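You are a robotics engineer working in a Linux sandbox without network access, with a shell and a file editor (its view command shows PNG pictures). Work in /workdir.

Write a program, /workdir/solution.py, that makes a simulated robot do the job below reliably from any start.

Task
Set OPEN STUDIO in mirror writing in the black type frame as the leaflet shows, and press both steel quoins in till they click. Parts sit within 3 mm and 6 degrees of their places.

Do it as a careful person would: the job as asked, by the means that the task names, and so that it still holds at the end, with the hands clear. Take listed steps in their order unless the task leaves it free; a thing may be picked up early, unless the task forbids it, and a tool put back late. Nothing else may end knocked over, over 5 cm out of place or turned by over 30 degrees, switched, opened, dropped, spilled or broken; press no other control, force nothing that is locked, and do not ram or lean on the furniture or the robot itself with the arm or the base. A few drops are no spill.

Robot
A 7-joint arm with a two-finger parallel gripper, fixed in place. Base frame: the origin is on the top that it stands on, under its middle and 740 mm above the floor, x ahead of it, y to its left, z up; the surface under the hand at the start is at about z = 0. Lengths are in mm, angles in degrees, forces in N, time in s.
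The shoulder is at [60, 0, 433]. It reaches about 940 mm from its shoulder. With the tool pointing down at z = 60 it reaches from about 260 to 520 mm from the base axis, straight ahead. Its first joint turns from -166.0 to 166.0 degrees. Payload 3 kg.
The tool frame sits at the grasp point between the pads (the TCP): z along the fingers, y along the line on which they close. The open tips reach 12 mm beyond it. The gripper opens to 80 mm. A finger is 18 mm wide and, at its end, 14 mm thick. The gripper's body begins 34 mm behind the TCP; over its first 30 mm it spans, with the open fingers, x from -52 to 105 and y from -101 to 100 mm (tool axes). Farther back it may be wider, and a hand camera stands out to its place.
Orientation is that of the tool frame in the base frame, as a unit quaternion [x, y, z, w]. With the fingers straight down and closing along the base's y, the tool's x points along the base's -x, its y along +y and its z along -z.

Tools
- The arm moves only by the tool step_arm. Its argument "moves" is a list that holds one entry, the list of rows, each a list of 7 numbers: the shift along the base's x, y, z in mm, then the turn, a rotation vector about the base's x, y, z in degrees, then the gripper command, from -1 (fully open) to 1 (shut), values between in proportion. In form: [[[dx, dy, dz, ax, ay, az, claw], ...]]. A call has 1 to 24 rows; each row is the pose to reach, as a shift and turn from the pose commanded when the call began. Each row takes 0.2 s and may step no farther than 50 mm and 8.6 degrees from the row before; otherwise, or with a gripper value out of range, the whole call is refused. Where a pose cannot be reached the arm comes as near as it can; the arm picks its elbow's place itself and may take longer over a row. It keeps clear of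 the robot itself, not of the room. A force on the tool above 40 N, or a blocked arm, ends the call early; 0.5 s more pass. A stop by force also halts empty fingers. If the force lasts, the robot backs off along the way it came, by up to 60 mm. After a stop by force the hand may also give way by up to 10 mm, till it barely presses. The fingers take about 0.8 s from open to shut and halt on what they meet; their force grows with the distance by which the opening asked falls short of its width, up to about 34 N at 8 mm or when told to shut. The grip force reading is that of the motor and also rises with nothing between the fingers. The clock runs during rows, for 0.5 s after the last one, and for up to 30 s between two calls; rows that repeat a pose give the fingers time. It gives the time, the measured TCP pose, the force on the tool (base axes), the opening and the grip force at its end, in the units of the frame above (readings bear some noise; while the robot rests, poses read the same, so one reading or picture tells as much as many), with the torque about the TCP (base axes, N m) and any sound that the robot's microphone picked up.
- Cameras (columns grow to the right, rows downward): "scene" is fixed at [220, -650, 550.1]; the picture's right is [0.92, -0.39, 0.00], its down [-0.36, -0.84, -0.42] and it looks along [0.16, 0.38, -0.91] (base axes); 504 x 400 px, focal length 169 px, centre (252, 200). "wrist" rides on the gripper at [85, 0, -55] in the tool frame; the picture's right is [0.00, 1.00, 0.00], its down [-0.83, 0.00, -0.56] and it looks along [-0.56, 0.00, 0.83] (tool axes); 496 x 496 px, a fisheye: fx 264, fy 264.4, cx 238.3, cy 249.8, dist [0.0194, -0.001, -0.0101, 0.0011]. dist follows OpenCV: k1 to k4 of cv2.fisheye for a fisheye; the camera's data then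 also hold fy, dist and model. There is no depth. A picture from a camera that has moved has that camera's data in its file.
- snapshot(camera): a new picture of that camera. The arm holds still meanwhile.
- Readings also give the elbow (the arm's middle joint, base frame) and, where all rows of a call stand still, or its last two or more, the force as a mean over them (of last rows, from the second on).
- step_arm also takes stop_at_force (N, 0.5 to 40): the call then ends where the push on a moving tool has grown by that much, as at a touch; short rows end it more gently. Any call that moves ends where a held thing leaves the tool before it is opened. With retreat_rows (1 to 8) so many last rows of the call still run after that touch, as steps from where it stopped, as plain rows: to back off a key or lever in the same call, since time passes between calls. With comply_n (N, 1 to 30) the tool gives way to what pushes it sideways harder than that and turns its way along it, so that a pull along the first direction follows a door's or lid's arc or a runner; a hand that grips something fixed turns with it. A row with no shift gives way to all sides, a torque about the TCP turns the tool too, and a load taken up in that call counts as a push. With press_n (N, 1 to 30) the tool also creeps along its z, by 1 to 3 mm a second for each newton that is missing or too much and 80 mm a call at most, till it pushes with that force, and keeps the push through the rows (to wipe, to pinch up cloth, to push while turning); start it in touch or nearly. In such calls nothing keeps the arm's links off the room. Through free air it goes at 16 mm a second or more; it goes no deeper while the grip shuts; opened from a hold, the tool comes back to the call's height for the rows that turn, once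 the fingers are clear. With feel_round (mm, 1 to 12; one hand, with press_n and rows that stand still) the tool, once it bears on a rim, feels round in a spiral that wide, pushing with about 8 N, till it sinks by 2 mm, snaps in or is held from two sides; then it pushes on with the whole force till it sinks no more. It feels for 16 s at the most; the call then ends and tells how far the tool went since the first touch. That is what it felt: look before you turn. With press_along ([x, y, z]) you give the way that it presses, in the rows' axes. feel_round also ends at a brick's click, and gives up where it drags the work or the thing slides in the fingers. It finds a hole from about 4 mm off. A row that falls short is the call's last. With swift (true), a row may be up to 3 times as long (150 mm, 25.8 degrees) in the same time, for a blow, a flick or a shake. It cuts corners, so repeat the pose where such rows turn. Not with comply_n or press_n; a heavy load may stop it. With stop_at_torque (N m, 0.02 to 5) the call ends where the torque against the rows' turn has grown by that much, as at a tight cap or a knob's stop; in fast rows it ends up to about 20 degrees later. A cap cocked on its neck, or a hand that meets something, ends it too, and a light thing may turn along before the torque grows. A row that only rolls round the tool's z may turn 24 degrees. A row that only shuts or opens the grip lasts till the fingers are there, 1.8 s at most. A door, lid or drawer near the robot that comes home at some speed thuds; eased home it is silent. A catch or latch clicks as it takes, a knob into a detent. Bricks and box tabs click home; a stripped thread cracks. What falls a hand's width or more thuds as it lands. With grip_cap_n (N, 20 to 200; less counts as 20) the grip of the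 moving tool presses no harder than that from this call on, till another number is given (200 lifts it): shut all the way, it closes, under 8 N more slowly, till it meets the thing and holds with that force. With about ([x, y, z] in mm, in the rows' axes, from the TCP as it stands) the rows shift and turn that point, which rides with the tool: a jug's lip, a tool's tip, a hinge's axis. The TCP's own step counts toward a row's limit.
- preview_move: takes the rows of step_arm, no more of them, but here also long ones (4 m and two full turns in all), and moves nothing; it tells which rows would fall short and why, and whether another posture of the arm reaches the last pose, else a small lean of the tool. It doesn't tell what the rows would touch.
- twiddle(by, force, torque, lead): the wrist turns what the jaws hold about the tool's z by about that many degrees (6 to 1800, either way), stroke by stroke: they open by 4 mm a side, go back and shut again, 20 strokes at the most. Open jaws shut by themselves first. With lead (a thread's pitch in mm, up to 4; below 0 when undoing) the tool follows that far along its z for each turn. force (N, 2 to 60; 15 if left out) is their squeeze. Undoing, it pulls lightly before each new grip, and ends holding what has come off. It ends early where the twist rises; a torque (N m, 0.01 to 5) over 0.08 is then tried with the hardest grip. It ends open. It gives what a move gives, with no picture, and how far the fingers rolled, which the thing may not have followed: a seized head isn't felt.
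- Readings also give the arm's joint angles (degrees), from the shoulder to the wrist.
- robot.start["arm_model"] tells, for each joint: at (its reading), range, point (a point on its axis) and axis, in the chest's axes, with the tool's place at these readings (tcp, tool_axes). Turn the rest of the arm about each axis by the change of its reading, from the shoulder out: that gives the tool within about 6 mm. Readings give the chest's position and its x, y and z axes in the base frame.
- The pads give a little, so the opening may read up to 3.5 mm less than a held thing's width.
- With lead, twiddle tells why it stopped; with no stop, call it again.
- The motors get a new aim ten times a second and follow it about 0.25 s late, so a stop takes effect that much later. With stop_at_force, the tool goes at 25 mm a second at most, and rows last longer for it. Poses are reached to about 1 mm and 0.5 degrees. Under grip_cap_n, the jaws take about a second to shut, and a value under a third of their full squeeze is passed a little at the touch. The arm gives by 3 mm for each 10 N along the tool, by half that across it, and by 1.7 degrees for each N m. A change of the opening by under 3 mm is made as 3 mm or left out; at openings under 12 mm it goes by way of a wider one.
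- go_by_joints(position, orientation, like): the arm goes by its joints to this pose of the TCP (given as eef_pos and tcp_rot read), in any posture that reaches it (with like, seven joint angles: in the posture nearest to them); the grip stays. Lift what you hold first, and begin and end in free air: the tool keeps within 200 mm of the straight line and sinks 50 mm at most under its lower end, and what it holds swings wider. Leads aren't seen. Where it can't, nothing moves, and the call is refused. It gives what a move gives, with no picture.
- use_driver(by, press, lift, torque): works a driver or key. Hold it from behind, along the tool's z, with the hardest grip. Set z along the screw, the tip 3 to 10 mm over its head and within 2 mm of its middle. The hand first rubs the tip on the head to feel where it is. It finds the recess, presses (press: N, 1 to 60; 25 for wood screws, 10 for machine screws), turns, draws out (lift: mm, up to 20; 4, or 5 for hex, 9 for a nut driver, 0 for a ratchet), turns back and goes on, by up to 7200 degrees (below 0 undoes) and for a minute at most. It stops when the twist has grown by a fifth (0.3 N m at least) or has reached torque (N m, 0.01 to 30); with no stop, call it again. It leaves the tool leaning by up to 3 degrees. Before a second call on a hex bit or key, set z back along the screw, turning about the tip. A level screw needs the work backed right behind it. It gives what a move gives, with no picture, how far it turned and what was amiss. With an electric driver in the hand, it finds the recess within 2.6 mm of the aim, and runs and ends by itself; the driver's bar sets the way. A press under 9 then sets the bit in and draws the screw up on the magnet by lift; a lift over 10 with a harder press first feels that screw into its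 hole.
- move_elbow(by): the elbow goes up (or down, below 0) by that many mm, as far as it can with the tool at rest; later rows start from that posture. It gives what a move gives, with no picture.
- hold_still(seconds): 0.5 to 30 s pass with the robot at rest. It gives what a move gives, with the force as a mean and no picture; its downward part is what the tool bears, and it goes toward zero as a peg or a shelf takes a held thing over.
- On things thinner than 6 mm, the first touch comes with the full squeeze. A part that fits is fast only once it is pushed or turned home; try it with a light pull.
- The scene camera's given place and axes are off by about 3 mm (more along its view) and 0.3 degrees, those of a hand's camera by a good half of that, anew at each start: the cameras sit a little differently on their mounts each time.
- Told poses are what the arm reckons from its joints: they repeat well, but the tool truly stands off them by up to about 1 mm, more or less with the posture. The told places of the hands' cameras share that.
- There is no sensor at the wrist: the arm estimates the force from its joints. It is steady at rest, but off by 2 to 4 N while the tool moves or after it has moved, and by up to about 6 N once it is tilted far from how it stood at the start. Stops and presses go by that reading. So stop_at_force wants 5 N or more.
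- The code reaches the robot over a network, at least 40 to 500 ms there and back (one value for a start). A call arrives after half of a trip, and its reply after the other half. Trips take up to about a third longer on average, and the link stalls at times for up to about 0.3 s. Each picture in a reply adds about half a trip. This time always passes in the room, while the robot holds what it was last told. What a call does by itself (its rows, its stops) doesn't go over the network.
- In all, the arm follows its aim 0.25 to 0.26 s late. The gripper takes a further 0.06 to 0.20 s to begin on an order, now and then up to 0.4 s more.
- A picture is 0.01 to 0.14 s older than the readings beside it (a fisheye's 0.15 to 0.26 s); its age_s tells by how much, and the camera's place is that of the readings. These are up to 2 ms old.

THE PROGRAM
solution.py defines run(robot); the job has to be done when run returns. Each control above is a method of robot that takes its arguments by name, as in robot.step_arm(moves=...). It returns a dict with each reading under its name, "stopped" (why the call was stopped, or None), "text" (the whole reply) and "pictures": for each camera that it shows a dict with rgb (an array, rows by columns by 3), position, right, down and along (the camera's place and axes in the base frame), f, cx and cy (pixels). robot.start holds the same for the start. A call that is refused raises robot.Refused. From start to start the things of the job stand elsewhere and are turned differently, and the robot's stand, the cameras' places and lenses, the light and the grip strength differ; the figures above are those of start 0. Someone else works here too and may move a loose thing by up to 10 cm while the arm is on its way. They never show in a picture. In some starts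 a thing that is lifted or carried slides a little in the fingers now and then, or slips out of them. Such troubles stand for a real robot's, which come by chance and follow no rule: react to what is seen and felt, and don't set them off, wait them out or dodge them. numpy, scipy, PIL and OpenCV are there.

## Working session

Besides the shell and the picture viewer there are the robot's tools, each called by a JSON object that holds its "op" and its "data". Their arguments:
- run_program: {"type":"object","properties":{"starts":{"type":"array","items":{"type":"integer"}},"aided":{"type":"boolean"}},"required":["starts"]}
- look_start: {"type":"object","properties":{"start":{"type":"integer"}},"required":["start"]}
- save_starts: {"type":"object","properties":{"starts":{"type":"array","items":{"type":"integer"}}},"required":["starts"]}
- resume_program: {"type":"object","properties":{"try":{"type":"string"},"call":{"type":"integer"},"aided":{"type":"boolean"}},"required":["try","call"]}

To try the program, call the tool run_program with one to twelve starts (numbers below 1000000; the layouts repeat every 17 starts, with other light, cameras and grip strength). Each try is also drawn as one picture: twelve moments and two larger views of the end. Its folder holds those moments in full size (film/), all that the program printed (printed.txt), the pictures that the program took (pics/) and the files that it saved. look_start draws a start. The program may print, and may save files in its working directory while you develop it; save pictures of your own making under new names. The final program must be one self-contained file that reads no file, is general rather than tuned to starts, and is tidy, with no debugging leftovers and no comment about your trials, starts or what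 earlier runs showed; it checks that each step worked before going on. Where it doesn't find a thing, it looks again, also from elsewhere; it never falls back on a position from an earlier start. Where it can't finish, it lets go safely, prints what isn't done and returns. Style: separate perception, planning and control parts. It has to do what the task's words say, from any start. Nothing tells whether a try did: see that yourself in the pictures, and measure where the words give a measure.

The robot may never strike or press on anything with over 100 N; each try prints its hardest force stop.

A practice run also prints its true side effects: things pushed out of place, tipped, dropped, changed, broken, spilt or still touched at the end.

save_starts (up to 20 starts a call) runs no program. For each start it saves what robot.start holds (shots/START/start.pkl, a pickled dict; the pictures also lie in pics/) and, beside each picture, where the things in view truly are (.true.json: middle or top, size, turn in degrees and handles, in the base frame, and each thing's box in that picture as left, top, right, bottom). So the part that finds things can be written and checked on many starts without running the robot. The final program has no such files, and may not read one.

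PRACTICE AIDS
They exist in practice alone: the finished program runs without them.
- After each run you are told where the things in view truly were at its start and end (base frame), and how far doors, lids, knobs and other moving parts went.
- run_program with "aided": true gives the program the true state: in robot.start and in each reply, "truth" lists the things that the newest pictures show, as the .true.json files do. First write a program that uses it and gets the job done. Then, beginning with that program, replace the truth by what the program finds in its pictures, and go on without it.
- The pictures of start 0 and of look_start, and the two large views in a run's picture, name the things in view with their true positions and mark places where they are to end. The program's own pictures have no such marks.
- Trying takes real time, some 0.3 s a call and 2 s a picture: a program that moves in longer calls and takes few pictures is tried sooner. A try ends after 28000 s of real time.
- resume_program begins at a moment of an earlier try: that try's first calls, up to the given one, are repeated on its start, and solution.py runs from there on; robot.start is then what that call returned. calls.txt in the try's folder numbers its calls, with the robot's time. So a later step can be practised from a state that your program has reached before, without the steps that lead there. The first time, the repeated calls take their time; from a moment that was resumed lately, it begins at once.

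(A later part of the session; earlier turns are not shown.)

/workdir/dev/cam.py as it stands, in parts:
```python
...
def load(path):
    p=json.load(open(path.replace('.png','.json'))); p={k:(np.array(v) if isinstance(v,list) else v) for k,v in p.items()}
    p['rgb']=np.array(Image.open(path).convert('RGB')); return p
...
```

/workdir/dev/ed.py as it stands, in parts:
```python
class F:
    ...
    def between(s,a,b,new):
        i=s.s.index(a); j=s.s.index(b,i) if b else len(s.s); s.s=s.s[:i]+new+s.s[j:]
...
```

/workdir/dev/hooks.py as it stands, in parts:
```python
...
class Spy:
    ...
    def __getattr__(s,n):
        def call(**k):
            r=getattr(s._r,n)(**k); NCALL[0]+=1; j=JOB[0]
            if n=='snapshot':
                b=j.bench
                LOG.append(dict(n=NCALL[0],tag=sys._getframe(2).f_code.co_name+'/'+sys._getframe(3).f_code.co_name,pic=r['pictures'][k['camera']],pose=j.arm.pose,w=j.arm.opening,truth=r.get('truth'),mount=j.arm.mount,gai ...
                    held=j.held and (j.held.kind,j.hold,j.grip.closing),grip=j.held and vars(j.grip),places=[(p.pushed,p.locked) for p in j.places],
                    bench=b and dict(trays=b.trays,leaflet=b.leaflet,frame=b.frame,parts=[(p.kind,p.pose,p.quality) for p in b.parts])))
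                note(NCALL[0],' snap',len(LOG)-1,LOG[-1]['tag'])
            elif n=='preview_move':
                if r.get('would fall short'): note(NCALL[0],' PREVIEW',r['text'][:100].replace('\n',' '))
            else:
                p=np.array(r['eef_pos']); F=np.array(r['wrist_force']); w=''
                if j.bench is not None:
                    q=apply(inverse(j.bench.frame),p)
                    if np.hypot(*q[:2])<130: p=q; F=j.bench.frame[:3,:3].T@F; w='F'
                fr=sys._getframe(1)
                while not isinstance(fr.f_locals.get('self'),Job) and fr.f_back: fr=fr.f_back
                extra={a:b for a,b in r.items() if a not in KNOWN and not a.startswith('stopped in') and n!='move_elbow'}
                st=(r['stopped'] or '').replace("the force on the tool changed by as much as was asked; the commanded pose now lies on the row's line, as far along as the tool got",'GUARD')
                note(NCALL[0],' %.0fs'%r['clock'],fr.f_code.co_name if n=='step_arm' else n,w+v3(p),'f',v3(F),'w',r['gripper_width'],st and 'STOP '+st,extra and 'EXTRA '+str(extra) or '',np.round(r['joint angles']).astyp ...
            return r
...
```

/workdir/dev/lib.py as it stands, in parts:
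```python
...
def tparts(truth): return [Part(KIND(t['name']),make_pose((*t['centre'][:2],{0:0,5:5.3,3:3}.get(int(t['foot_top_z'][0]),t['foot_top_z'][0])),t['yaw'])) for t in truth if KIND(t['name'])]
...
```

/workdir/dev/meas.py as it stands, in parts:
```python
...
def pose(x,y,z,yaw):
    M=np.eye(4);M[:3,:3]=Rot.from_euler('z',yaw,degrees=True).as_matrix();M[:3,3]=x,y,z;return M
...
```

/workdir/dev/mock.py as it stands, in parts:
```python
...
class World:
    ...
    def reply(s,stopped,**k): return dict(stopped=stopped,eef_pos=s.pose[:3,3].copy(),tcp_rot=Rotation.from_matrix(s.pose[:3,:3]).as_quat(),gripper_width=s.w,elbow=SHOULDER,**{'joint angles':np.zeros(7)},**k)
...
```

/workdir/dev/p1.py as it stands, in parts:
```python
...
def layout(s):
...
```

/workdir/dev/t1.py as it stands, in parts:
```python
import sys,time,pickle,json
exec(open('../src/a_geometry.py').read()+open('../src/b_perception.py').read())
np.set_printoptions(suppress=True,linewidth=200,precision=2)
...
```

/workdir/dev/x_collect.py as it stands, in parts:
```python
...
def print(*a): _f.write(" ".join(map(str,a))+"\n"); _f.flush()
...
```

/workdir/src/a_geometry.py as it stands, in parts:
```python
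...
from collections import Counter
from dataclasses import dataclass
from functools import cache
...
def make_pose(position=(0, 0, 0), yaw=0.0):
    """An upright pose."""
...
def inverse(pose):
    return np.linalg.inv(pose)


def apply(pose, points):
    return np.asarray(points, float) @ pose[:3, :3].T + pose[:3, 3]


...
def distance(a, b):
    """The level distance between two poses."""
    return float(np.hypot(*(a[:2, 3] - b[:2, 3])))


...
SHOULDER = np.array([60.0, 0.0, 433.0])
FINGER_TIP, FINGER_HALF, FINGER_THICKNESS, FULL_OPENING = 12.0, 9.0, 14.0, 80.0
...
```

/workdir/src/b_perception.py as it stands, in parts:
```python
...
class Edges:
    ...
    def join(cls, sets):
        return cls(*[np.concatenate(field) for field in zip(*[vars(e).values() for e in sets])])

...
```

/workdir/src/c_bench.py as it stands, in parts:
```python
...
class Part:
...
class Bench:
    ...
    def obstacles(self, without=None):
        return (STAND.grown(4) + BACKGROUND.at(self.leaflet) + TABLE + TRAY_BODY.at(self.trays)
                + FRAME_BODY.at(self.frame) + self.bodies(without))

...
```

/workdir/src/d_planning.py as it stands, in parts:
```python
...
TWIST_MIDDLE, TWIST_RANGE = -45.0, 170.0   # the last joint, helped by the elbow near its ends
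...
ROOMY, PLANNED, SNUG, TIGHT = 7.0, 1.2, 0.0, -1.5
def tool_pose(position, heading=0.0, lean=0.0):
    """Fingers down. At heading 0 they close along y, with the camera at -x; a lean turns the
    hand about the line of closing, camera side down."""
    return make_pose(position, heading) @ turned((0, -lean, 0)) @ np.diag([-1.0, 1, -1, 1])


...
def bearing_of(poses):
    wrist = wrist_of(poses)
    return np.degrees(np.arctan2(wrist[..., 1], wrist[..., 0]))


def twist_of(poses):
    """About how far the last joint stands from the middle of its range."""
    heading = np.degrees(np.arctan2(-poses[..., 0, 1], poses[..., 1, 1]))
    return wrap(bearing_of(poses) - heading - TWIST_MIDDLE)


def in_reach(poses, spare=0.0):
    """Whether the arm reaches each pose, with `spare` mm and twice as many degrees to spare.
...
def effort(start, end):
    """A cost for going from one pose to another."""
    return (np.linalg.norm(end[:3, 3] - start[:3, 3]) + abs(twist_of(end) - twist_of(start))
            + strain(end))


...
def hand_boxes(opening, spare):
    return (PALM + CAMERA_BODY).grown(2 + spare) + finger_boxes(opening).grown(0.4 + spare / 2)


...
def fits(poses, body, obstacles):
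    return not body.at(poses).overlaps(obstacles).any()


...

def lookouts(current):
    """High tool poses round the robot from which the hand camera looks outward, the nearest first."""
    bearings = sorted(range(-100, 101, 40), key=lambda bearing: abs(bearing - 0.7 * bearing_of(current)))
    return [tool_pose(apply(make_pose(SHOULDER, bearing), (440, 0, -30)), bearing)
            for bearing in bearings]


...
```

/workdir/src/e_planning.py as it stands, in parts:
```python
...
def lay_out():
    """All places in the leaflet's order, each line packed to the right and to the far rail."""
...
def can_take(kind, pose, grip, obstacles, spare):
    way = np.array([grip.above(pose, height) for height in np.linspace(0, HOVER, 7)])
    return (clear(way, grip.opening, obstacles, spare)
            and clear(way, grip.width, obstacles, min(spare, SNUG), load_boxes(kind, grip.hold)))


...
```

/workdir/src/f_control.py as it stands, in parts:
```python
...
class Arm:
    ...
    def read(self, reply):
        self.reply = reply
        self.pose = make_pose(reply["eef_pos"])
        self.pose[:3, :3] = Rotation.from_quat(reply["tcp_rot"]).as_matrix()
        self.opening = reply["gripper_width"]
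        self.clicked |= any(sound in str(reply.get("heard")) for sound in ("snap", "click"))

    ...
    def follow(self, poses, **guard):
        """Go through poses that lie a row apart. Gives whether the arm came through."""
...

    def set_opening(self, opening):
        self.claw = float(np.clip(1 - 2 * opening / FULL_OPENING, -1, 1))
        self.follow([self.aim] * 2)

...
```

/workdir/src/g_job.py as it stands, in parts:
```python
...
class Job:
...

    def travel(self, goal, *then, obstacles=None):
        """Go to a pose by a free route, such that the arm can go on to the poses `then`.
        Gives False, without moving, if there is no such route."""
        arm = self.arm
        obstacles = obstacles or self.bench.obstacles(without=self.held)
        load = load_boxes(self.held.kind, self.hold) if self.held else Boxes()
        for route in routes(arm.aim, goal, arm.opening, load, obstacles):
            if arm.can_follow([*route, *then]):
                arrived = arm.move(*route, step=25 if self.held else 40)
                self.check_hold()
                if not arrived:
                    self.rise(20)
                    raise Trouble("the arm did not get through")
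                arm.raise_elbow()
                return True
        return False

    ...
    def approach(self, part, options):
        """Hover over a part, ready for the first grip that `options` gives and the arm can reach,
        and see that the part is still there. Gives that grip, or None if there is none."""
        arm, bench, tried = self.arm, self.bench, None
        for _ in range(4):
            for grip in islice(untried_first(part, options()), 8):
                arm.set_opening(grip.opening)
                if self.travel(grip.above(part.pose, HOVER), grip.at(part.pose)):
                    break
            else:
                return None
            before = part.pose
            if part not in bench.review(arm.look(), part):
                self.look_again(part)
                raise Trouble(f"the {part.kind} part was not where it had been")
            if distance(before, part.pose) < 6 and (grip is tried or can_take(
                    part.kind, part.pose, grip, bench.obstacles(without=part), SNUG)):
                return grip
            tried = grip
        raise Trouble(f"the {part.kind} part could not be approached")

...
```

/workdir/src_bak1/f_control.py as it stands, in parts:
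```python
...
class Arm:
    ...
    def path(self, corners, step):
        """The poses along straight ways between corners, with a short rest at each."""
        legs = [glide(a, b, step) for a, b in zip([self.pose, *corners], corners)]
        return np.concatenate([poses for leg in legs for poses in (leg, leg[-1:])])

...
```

```bash
cd /workdir && cat dev/ed.py dev/build.py; cat dev/p1.py | head -30; python3 - <<'E'
exec(open('/workdir/dev/ed.py').read())
with F('src/d_planning.py') as f:
    f('''def lookouts(current):
    """High tool poses round the robot from which the hand camera looks outward, the nearest first."""
    bearings = sorted(range(-100, 101, 40), key=lambda bearing: abs(bearing - 0.7 * bearing_of(current)))
    return [tool_pose(apply(make_pose(SHOULDER, bearing), (440, 0, -30)), bearing)
            for bearing in bearings]
''','''def polar_pose(bearing, reach, height, twist):
    """An upright tool pose at some bearing and reach from the shoulder."""
    position = apply(make_pose(SHOULDER, bearing), (reach, 0, height - SHOULDER[2]))
    return tool_pose(position, bearing - TWIST_MIDDLE - twist)


def lookouts(current):
    """High tool poses from which the hand camera looks outward, the nearest first."""
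    middle = 0.7 * bearing_of(current)
    return [polar_pose(bearing, 440, 400, -TWIST_MIDDLE)
            for bearing in sorted(range(-100, 101, 40), key=lambda bearing: abs(bearing - middle))]


def havens(current, obstacles):
    """Tool poses with wide room all round, near and low enough for a wrist that is turned over,
    the nearest first."""
    poses = [polar_pose(bearing_of(current) + swing, reach, height, twist_of(current) + turn)
             for swing, reach, height, turn
             in product(range(-60, 61, 20), (330, 380), (130, 170), (0, -30, 30))]
    return sorted((pose for pose in poses if fits(pose, hand_boxes(FULL_OPENING, 90), obstacles)),
                  key=lambda pose: effort(current, pose))


def plain_posture(pose):
    """Rough joint angles for a pose, with the elbow up and the wrist the right way round."""
    return [float(bearing_of(pose)), 0, 0, 150, 0, 30, float(TWIST_MIDDLE + twist_of(pose))]
''')
with F('src/f_control.py') as f:
    f('''    def set_opening(self, opening):''','''    def contorted(self):
        """Whether the upper arm or the forearm has rolled over, as a long turn may make it."""
        return max(abs(self.reply["joint angles"][joint]) for joint in (2, 4)) > 115

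    def change_posture(self, pose):
        """Swing by the joints to a pose in the plain posture, if the arm can."""
        with suppress(self.robot.Refused):
            self.read(self.robot.go_by_joints(
                position=pose[:3, 3].tolist(), like=plain_posture(pose),
                orientation=Rotation.from_matrix(pose[:3, :3]).as_quat().tolist()))
            self.aim = self.pose

    def set_opening(self, opening):''')
with F('src/a_geometry.py') as f:
    f('''from dataclasses import dataclass''','''from contextlib import suppress
from dataclasses import dataclass''')
with F('src/g_job.py') as f:
    f('''    def travel(self, goal, *then, obstacles=None):
        """Go to a pose by a free route, such that the arm can go on to the poses `then`.
        Gives False, without moving, if there is no such route."""
''','''    def travel(self, goal, *then, obstacles=None):
        """Go to a pose from which the arm can go on to the poses `then`. Gives False if there
        is no way. A contorted arm is first set right in free air, unless it carries a part."""
        arm = self.arm
        if (arm.contorted() and self.bench and not self.held
                and in_reach(np.array([goal, *then]), PLANNED).all()
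                and any(map(self.go, havens(arm.aim, self.bench.obstacles())[:12]))):
            arm.change_posture(polar_pose(bearing_of(arm.aim), 380, 260, twist_of(goal)))
        return self.go(goal, then, obstacles)

    def go(self, goal, then=(), obstacles=None):
        """Take the first free route that the arm can follow. Gives False if there is none."""
''')
    f('''            if distance(before, part.pose) < 6 and (grip is tried or can_take(
                    part.kind, part.pose, grip, bench.obstacles(without=part), SNUG)):
                return grip
''','''            free = can_take(part.kind, part.pose, grip, bench.obstacles(without=part), SNUG)
            if distance(before, part.pose) < 6 and (grip is tried or free and not arm.contorted()):
                return grip
''')
with F('dev/hooks.py') as f:
    f("if fr.f_code.co_name=='travel' else","if fr.f_code.co_name in('travel','go') else")
E
python3 dev/build.py dev/hooks.py; cat > dev/hv.py <<'E'
exec(open('/workdir/dev/p1.py').read().split("if __name__")[0])
for l in range(17):
    B=layout(l); O=B.obstacles(); out=[]
    for p in B.parts[::3]+[Part('O',B.frame)]:
        c=tool_pose((*p.pose[:2,3],70),0); H=havens(c,O)
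        out.append('%d:%d'%(bearing_of(c),len(H)))
    bad=[b for b in range(-100,101,10) if not fits(polar_pose(b,380,260,0),hand_boxes(80,90),O)]
    print(l,*out,'bad end',bad)
E
python3 dev/hv.py
```

```text
class F:
    def __init__(s,p): s.p='/workdir/'+p; s.s=open(s.p).read()
    def __enter__(s): return s
    def __call__(s,a,b):
        assert s.s.count(a)>=1,(s.p,a); s.s=s.s.replace(a,b)
    def between(s,a,b,new):
        i=s.s.index(a); j=s.s.index(b,i) if b else len(s.s); s.s=s.s[:i]+new+s.s[j:]
    def __exit__(s,t,*a):
        if t is None: open(s.p,'w').write(s.s)
import sys,glob
src=''.join(open(f).read() for f in sorted(glob.glob('/workdir/src/*.py')))
for t in sys.argv[1:]: src+='\n\n'+open(t).read()
open('/workdir/solution.py','w').write(src)
compile(src,'solution.py','exec'); print(len(src.splitlines()),'lines')
exec(open('/workdir/dev/lib.py').read())
def layout(s):
    T=[]
    for c in('scene','wrist'):
        for t in json.load(open(f'/workdir/shots/{s}/pics/000_{c}.true.json'))['things']:
            if not any(u['name']==t['name'] and u['centre']==t['centre'] for u in T): T.append(t)
    P=tparts(T); g=lambda k:[p for p in P if p.kind==k][0]
    q=g(QUOIN); P.append(Part(QUOIN,q.pose@make_pose((90,0,0))))
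    n=g('N').pose; t1=make_pose((*n[:2,3],0),yaw_of(n)+5)@make_pose((-5,-80,0)); t2=raised(g(NARROW).pose,-5.3)@make_pose((26,22,0))
    F=[t for t in T if t['name']=='type frame'][0]
    mid=between([t1,t2]); mid=make_pose(mid[:3,3],round(yaw_of(mid)/45)*45)
    B=Bench([t1,t2],mid@make_pose((-30,148,0)),make_pose((*F['centre'][:2],0),F['yaw'])); B.parts=P
    return B
if __name__=='__main__':
  for s in range(17):
    B=layout(s); cur=tool_pose((*B.frame[:2,3],90)); out=[]; t0=time.time(); done=[]
    for place in lay_out():
        part=min((p for p in B.parts if p.kind==place.kind and p not in done),key=lambda p:distance(p.pose,B.trays[0]))
        g=next(setting_grips(B,part,part.pose,place,cur),None); note=''
        if g is None:
            f=next(fetching_grips(B,part),None)
            if f is None: note='NOFETCH'
            else:
                r=next(resting_poses(B,part,f.hold,f.width,place,f.at(part.pose)),None)
                note='fetch(l%.0f,d%d,s%d,a%d)'%(np.degrees(np.arccos(-f.hold[2,2])),f.drag,f.skew,f.closing)
                if r is None: note+='NOREST'
                else: part.pose=r; g=next(setting_grips(B,part,part.pose,place,cur),None)
        if g:
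            if g.drag: note+='d%d'%g.drag
            if g.hold[2,2]>-.99: note+='L%.0f'%np.degrees(np.arccos(-g.hold[2,2]))
1981 lines
0 -47:44 -39:44 -57:37 -19:40 -71:35 -65:37 -61:38 bad end [-20]
1 55:39 60:34 46:47 81:21 24:55 30:57 37:50 bad end []
2 54:41 60:36 47:47 79:23 24:55 30:56 35:53 bad end []
3 23:17 18:18 31:18 39:16 -53:31 -45:32 -10:21 bad end [-20, -10, 0, 10, 20, 30]
4 -47:40 -39:42 -57:36 -19:40 -71:34 -65:37 -58:36 bad end [-20]
5 -47:41 -39:43 -57:37 -19:40 -71:35 -65:37 -55:39 bad end [-20]
6 55:39 61:33 47:47 80:23 24:55 30:57 36:51 bad end []
7 55:39 60:34 46:47 81:21 24:55 30:56 40:47 bad end []
8 2:17 1:18 5:23 25:20 -59:30 -52:31 -29:24 bad end [-20, -10, 0, 10, 20]
9 18:38 23:37 9:45 48:26 -20:47 -14:43 -5:46 bad end [30, 40]
10 55:39 60:34 46:47 81:21 24:55 30:56 39:48 bad end []
11 75:3 69:10 85:5 87:5 -1:38 5:39 42:23 bad end [30, 40, 50, 60, 70]
12 17:38 22:37 9:43 46:28 -21:47 -15:42 -6:42 bad end [30, 40, 50]
13 55:39 60:34 46:47 81:21 24:55 30:56 40:47 bad end []
14 101:17 106:17 94:19 124:15 71:35 77:27 85:25 bad end []
15 25:18 19:18 34:17 39:16 -52:31 -45:31 -17:23 bad end [-20, -10, 0, 10, 20, 30]
16 3:46 11:43 -6:49 32:42 -24:50 -17:47 -14:46 bad end [30]
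```

```bash
cd /workdir && python3 - <<'E'
exec(open('/workdir/dev/ed.py').read())
with F('src/d_planning.py') as f:
    f.between('def havens(','def plain_posture','''def havens(current, goal, obstacles):
    """Pairs of tool poses with wide room all round, between which the arm can change its
    posture: one low enough for a wrist that is turned over, and one turned as the goal is."""
    pairs = [(polar_pose(bearing_of(current) + swing, reach, height, twist_of(current) + turn),
              polar_pose(bearing_of(current) + swing, reach, 230, twist_of(goal)))
             for swing, reach, height, turn
             in product(range(-60, 61, 20), (330, 380), (130, 170), (0, -30, 30))]
    return sorted((pair for pair in pairs if fits(pair, hand_boxes(FULL_OPENING, 90), obstacles)),
                  key=lambda pair: effort(current, pair[0]))


''')
with F('src/g_job.py') as f:
    f.between('''        arm = self.arm
        if (arm.contorted()''','''        return self.go(goal, then''','''        arm, plain = self.arm, in_reach(np.array([goal, *then]), PLANNED).all()
        if arm.contorted() and plain and self.bench and not self.held:
            for low, high in havens(arm.aim, goal, self.bench.obstacles())[:12]:
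                if self.go(low):
                    arm.change_posture(high)
                    break
''')
E
python3 dev/build.py dev/hooks.py; sed -i 's/havens(c,O)/havens(c,c@make_pose(yaw=100),O)/; /bad=/d; s/,.bad end.,bad//' dev/hv.py; python3 dev/hv.py; cat dev/lib.py; grep -n "ST" dev/*.py | grep -v STAND | grep -v STOCK | grep -v hooks | head -5 | cut -c1-200; ls dev
```

```text
1983 lines
0 -47:41 -39:40 -57:34 -19:37 -71:29 -65:33 -61:35
1 55:37 60:33 46:47 81:21 24:53 30:54 37:50
2 54:39 60:35 47:47 79:23 24:53 30:53 35:52
3 23:14 18:8 31:15 39:16 -53:30 -45:27 -10:18
4 -47:39 -39:38 -57:32 -19:37 -71:28 -65:33 -58:31
5 -47:40 -39:39 -57:33 -19:37 -71:29 -65:33 -55:38
6 55:37 61:32 47:47 80:23 24:53 30:54 36:50
7 55:37 60:33 46:47 81:21 24:53 30:53 40:44
8 2:14 1:14 5:15 25:17 -59:26 -52:28 -29:21
9 18:33 23:34 9:31 48:23 -20:46 -14:43 -5:45
10 55:37 60:33 46:47 81:21 24:53 30:53 39:45
11 75:2 69:10 85:5 87:5 -1:35 5:32 42:23
12 17:33 22:34 9:29 46:26 -21:46 -15:41 -6:40
13 55:37 60:33 46:47 81:21 24:53 30:53 40:44
14 101:17 106:17 94:19 124:15 71:34 77:27 85:25
15 25:16 19:12 34:14 39:16 -52:28 -45:27 -17:20
16 3:40 11:34 -6:47 32:40 -24:47 -17:47 -14:46
import glob,pickle,time,sys,json
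exec(''.join(open(f).read() for f in sorted(glob.glob('/workdir/src/*.py'))))
np.set_printoptions(suppress=True,linewidth=200,precision=2)
from PIL import Image
def KIND(n):
    return {'leaf block':'leaf','narrow spacer bar':NARROW,'wide spacer bar':WIDE,'spring quoin':QUOIN}.get(n) or (n[7].upper() if n.endswith(' block') else None)
def mkview(l,mount): return View(l['pic'],mount,(PALM+finger_boxes(l['w']+5*bool(l.get('held')))).grown(1.5).at(l['pose']),l.get('gain',np.ones(3)))
def tparts(truth): return [Part(KIND(t['name']),make_pose((*t['centre'][:2],{0:0,5:5.3,3:3}.get(int(t['foot_top_z'][0]),t['foot_top_z'][0])),t['yaw'])) for t in truth if KIND(t['name'])]
def sheet(ims,cols,name):
    h=max(i.shape[0] for i in ims);w=max(i.shape[1] for i in ims)
    S=np.zeros((h*((len(ims)+cols-1)//cols),w*cols,3),np.uint8)
    for k,i in enumerate(ims):
        i=np.clip(i,0,255); i=i if i.ndim==3 else np.dstack([i]*3)
        S[k//cols*h:k//cols*h+i.shape[0],k%cols*w:k%cols*w+i.shape[1]]=i
    Image.fromarray(S).save('/workdir/v/'+name+'.png')
f3=lambda M:'(%.1f,%.1f,%.1f|%.1f)'%(*M[:3,3],yaw_of(M))
def overlay(v,shape,pose,hid=Boxes(),size=300,span=None,zoom=None):
    e=shape(apply(inverse(pose),v.eye)).at(pose); e=e.where(v.shows(e.points,hid)); px=v.project(e.points)
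    n,off,c=find_edges(v,e,1.5)
    mid=(px.min(0)+px.max(0))/2; z=zoom or size/(np.ptp(px,axis=0).max()+30)
    M=np.array([[z,0,size/2-mid[0]*z],[0,z,size/2-mid[1]*z]])
    im=cv2.warpAffine(v.picture['rgb'],M,(size,size),flags=cv2.INTER_CUBIC).astype(float)
    im=np.clip(im*230/np.percentile(im,99),0,255).astype(np.uint8).copy()
    for p,o,k in zip(px,off,c):
        cv2.circle(im,tuple(np.round((M@[*p,1])*8).astype(int)),8,(0,255,0) if abs(o)<.8 and k>10 else (255,0,0),-1,cv2.LINE_AA,3)
    return im
search_span=lambda k:(4,4,0)
dev/d4.py:20:        sg=RESTING.copy();sg[2]=.01
dev/m3.py:41:    for a,b in ims: cv2.drawContours(im,cv2.findContours(b,cv2.RETR_LIST,cv2.CHAIN_APPROX_NONE)[0],-1,(255,0,0),1)
dev/mkst.py:6:open('/workdir/dev/st.py','w').write('from numpy import array,float32\nST='+repr(st).replace('np.float64','float')+'\n'); print('call',l['n'])
dev/mock.py:1:# offline kinematic mock: python3 dev/mock.py FIRST LAST [wild] ; V=1 for a trace
dev/mock.py:125:STEPS_PER_PLACE=12
build.py
cal0.npy
cam.py
d1.py
d2.py
d3.py
d4.py
d5.py
d6.py
e1.py
e2.py
e3.py
e4.py
e5.py
ed.py
gl.pkl
glyphs.pkl
h1.py
h2.py
h3.py
h4.py
h5.py
h6.py
hooks.py
hv.py
j5.py
lib.py
m1.py
m2.py
m3.py
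m4.py
m5.py
m6.py
m7.py
m8.py
m9.py
meas.py
mk.sh
mkst.py
mock.py
mv.py
p1.py
s1.py
st.pkl
st.py
sum.py
t1.py
x1.py
x2.py
x_collect.py
```

```bash
cd /workdir && cat dev/mkst.py; python3 dev/mkst.py runs/024_start108 62 && python3 dev/build.py dev/st.py dev/hooks.py
```

```text
# mkst run snap -> dev/st.py
import pickle,sys,numpy as np
l=pickle.load(open(sys.argv[1]+'/log.pkl','rb'))[int(sys.argv[2])]
st={k:l[k] for k in('mount','bench','held','w','gain','grip','places') if k in l}
np.set_printoptions(threshold=100000,precision=6,suppress=True)
open('/workdir/dev/st.py','w').write('from numpy import array,float32\nST='+repr(st).replace('np.float64','float')+'\n'); print('call',l['n'])
call 410
2047 lines
```

{"op": "resume_program", "data": {"try": "024_start108", "call": 410, "aided": true}}

```text
start 108: the program ran to its end; ended at 773 s after 157 calls; force stops 0; side effects: none; picture: runs/025_start108/film.png
truly, at the start (base frame, mm): type frame middle [473.0, 308.0, 9.0], turned -79.0 degrees; leaf block middle [289.0, 330.0, 17.0], turned 3.0 degrees; letter o block middle [209.0, 325.0, 17.0], turned 2.0 degrees; letter p block middle [178.0, 265.0, 17.0], turned -15.0 degrees; letter e block middle [285.0, 409.0, 17.0], turned 7.0 degrees; letter n block middle [205.0, 405.0, 17.0], turned -2.0 degrees; leaf block middle [640.0, 230.0, 17.0], turned 0.0 degrees; letter s block middle [293.0, 250.0, 17.0], turned 7.0 degrees; letter t block middle [129.0, 321.0, 17.0], turned -1.0 degrees; letter u block middle [700.0, 230.0, 17.0], turned 1.0 degrees; letter d block middle [125.0, 401.0, 17.0], turned 4.0 degrees; letter i block middle [108.0, 233.0, 17.0], turned -81.0 degrees; letter o block middle [728.0, 120.0, 12.0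], turned 72.0 degrees; narrow spacer bar middle [705.0, 295.0, 13.0], turned 0.0 degrees; wide spacer bar middle [705.0, 345.0, 13.0], turned 0.0 degrees; spring quoin middle [650.0, 400.0, 14.0], turned 0.0 degrees
truly, at the end (base frame, mm): type frame middle [473.0, 309.0, 9.0], turned -79.0 degrees; leaf block middle [533.0, 250.0, 15.0], turned -79.0 degrees; letter o block middle [528.0, 277.0, 15.0], turned -79.0 degrees; letter p block middle [523.0, 305.0, 15.0], turned -79.0 degrees; letter e block middle [519.0, 329.0, 15.0], turned -80.0 degrees; letter n block middle [513.0, 356.0, 15.0], turned -80.0 degrees; leaf block middle [508.0, 384.0, 15.0], turned 101.0 degrees; letter s block middle [479.0, 243.0, 15.0], turned -80.0 degrees; letter t block middle [475.0, 268.0, 15.0], turned -79.0 degrees; letter u block middle [470.0, 294.0, 15.0], turned -79.0 degrees; letter d block middle [465.0, 323.0, 15.0], turned -79.0 degrees; letter i block middle [460.0, 345.0, 15.0], turned 101.0 degrees; letter o block middle [456.0, 370.0, 15.0], turned 101.0 degrees; narrow spacer bar middle [494.0, 312.0, 11.0], turned 101.0 degrees; wide spacer bar middle [439.0, 303.0, 11.0], turned 101.0 degrees; spring quoin middle [425.0, 260.0, 12.0], turned -80.0 degrees
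OPEN STUDIO is set and both quoins have clicked.
```

```bash
cd /workdir && grep -v "review\|PREVIEW" runs/025_start108/dev.txt | head -32 | sed 's/ f [^ ]* w / w /' | cut -c1-130; python3 dev/sum.py runs/025_* | cut -c1-600
```

```text
== place 11 I (-38.0,-5.9,3.0|0.0)
1  562s approach 149.7,296.2,76.0 w 56.1   
3  566s go 149.2,353.0,76.3 w 56.1   [94, 32, -22, 141, -115, 1, -10]
4  570s go 149.8,289.5,70.6 w 56.1   [73, 34, -8, 139, -147, -8, -60]
5  snap 0 approach/_approach
6  572s approach 149.8,289.5,70.6 w 56.1   
8  573s go 158.3,314.8,170.0 w 56.1   [105, 25, -42, 139, -140, -26, -33]
9  574s move_elbow 158.3,314.8,170.0 w 56.1   [105, 25, -42, 139, -140, -26, -33]
10  579s go_by_joints 157.7,315.4,229.9 w 56.1   [90, -12, -21, 169, -12, 23, -192]
12  580s go 148.8,288.9,70.0 w 56.1   [70, 29, 5, 165, 11, -14, -209]
13  snap 1 approach/_approach
   grip I lean 0 drag 0 skew 0 axis 1 h 20
14  582s take 150.1,289.4,54.2 w 56.1   
15  584s take 150.0,289.0,25.4 w 56.1   
16  586s take 150.0,288.9,25.3 w 41.1   
17  588s take 149.8,288.9,63.4 w 41.1   
19  592s go F-45.3,-63.2,61.8 w 41.1   [62, 38, -11, 133, 35, 11, -105]
20  594s go F-45.8,-24.9,60.9 w 41.1   [65, 42, -17, 126, 41, 17, -88]
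21  595s move_elbow F-45.9,-24.7,60.9 w 41.1   [59, 41, -12, 127, 32, 15, -82]
22  snap 2 inspect_frame/hover_over
   held I (1.8,0.1,-0.1|-0.1,0.0,-0.1) 0.96
23  596s land F-47.8,-24.3,52.0 w 41.1   
24  599s lower F-48.0,-24.8,24.0 w 41.1   
25  601s land F-44.2,-24.6,24.1 w 41.1   
26  602s lower F-44.3,-24.5,23.6 w 41.1   
27  603s let_go F-44.0,-24.9,23.0 w 48.3   
28  604s rise F-44.2,-24.7,67.7 w 48.3   
29  snap 3 inspect_frame/verify
30  606s push_home F-44.0,-24.7,67.5 w 0.0   
32  607s go F-38.4,-61.2,60.0 w 0.0   [58, 38, -9, 133, 32, 10, -81]
33  608s move_elbow F-38.4,-61.1,59.9 w 0.0   [59, 38, -9, 133, 32, 10, -81]
34  610s push_home F-38.2,-62.0,30.2 w 0.0   
## 025_start108 L6 773s OPEN STUDIO is set and both quoins have clicked.
   44:FORGET O (728.1,120.2,0.0|70.6); 44:TROUBLE the O part was not where it had been; 56:SLID O (0.3,0.3,-4.7|0.0,-1.4,0.0) 0.85; 116:FRAMEMOVED (-0.4,1.4,0.0|-0.0); 122:press_in  {'heard': 'snap'}  8: GUARD ; 137:FRAMEMOVED (-0.9,-1.0,0.0|0.1); 148:press_in  {'heard': 'snap'}  9: GUARD  (+1 more)
   worst [('qu', 77.7, 1), ('O', 2.3, 0), ('E', 1.2, 1)] frame moved 1
```

```bash
cd /workdir && cat > dev/o2.py <<'E'
exec(open('/workdir/dev/lib.py').read())
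import os
for r in sorted(glob.glob(sys.argv[1])):
    if not os.path.exists(r+'/log.pkl'): continue
    L=pickle.load(open(r+'/log.pkl','rb')); tr=[l['truth'] for l in L if l['truth']]
    if not tr: continue
    f=[t for t in tr[-1] if t['name']=='type frame']
    if not f: continue
    f=f[0]; P=tparts(tr[-1]); Fm=make_pose((*f['centre'][:2],0),f['yaw']); pl=lay_out()
    Q=[min((apply(inverse(Fm),p.pose[:3,3]) for p in P if p.kind==q.kind),key=lambda x:np.hypot(*(x-q.home[:3,3])[:2]),default=np.zeros(3))-q.home[:3,3] for q in pl[:14]]
    Q=np.array(Q)
    if abs(Q[:,:2]).max()>8: continue
    print(r[5:].ljust(13),'x',' '.join('%4.1f'%v for v in Q[:,0]),'| y %.1f..%.1f'%(Q[:,1].min(),Q[:,1].max()))
E
python3 dev/o2.py 'runs/02[345]*'; python3 -c "
import pickle;L=pickle.load(open('/workdir/runs/025_start108/log.pkl','rb'));print(L[-1]['truth'][:2])"
```

```text
023_start102  x  0.1 -0.7 -0.6 -0.1 -0.5 -1.2 -0.6 -0.3 -0.6 -0.1 -0.4 -0.1 -1.1 -0.6 | y -0.3..1.1
023_start115  x -0.4 -0.4 -0.5  0.0  0.4 -0.5 -1.2 -0.2 -0.7 -0.3  0.3 -1.6 -2.8 -0.3 | y -0.5..0.8
023_start117  x -0.0  0.2  0.3 -0.2  0.3 -0.4  0.7  0.6  0.3  0.8  0.5  0.8 -1.2  0.8 | y -0.3..0.9
024_start103  x  0.4  0.3  0.7  0.6  0.3 -0.9  0.9  0.7  0.5  0.6  0.8  0.2 -1.8  1.0 | y -0.4..0.8
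024_start104  x  0.6  0.6  0.5 -0.2  0.2 -0.8  0.6  0.5  0.1  0.3 -0.1 -0.1 -1.3  0.7 | y -0.9..0.3
024_start105  x -0.4 -0.1 -0.1  0.4 -0.0 -0.8  0.3  0.0 -0.2  0.2 -0.0  0.2 -0.8  0.3 | y -1.3..-0.1
024_start109  x  0.1  0.3  0.4 -0.1  0.5 -0.2  0.4 -0.3 -0.6 -0.1 -1.4 -1.1 -3.1 -1.6 | y -0.8..0.9
024_start111  x -0.1 -0.5  0.1 -0.4 -0.5 -2.0 -0.7  0.1  0.2 -0.2 -0.3 -0.0 -1.9 -0.3 | y -1.1..1.3
024_start112  x -0.6  0.1 -0.3 -0.1 -0.1 -1.2  0.4  0.2 -0.3 -0.0  0.0  0.1 -1.2  0.7 | y -1.0..0.4
024_start114  x  0.3 -0.4 -0.8 -0.3  0.1 -1.9 -0.1 -0.6 -0.7  0.0 -1.0 -1.8 -3.2 -0.3 | y -0.7..0.5
024_start116  x  0.4  0.1  0.2  0.4  0.3  0.3  1.0  1.1  0.6  0.3  0.3 -0.1 -0.4  0.6 | y -1.0..0.4
024_start140  x  0.9  1.2  0.4  1.2  0.8  0.3  1.0  0.2  0.2  0.8  0.7  0.4 -0.4 -0.5 | y -0.5..0.6
024_start158  x  0.8  0.1  0.0  0.6  0.1 -0.7  0.0  0.5  0.2  0.7  0.4  0.6 -1.4  1.2 | y -1.2..0.1
024_start161  x  0.8  0.1  0.0  0.6  0.1 -0.7  1.1  0.5  0.2  0.7  0.4  0.6 -1.4  0.2 | y -0.9..0.3
025_start108  x  0.6  0.4  1.0  0.2  0.1  0.0  1.1 -0.3  0.1  0.2  0.5  0.2 -2.1 -0.6 | y -0.9..1.2
[{'name': 'type frame', 'centre': [473.0, 309.0, 9.0], 'size': [186.0, 164.0, 17.0], 'yaw': -79.0, 'tilt': 0, 'foot_top_z': [0.0, 17.0]}, {'name': 'leaf block', 'centre': [533.0, 250.0, 15.0], 'size': [22.0, 42.0, 23.0], 'yaw': -79.0, 'tilt': 0, 'foot_top_z': [3.0, 26.0]}]
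```

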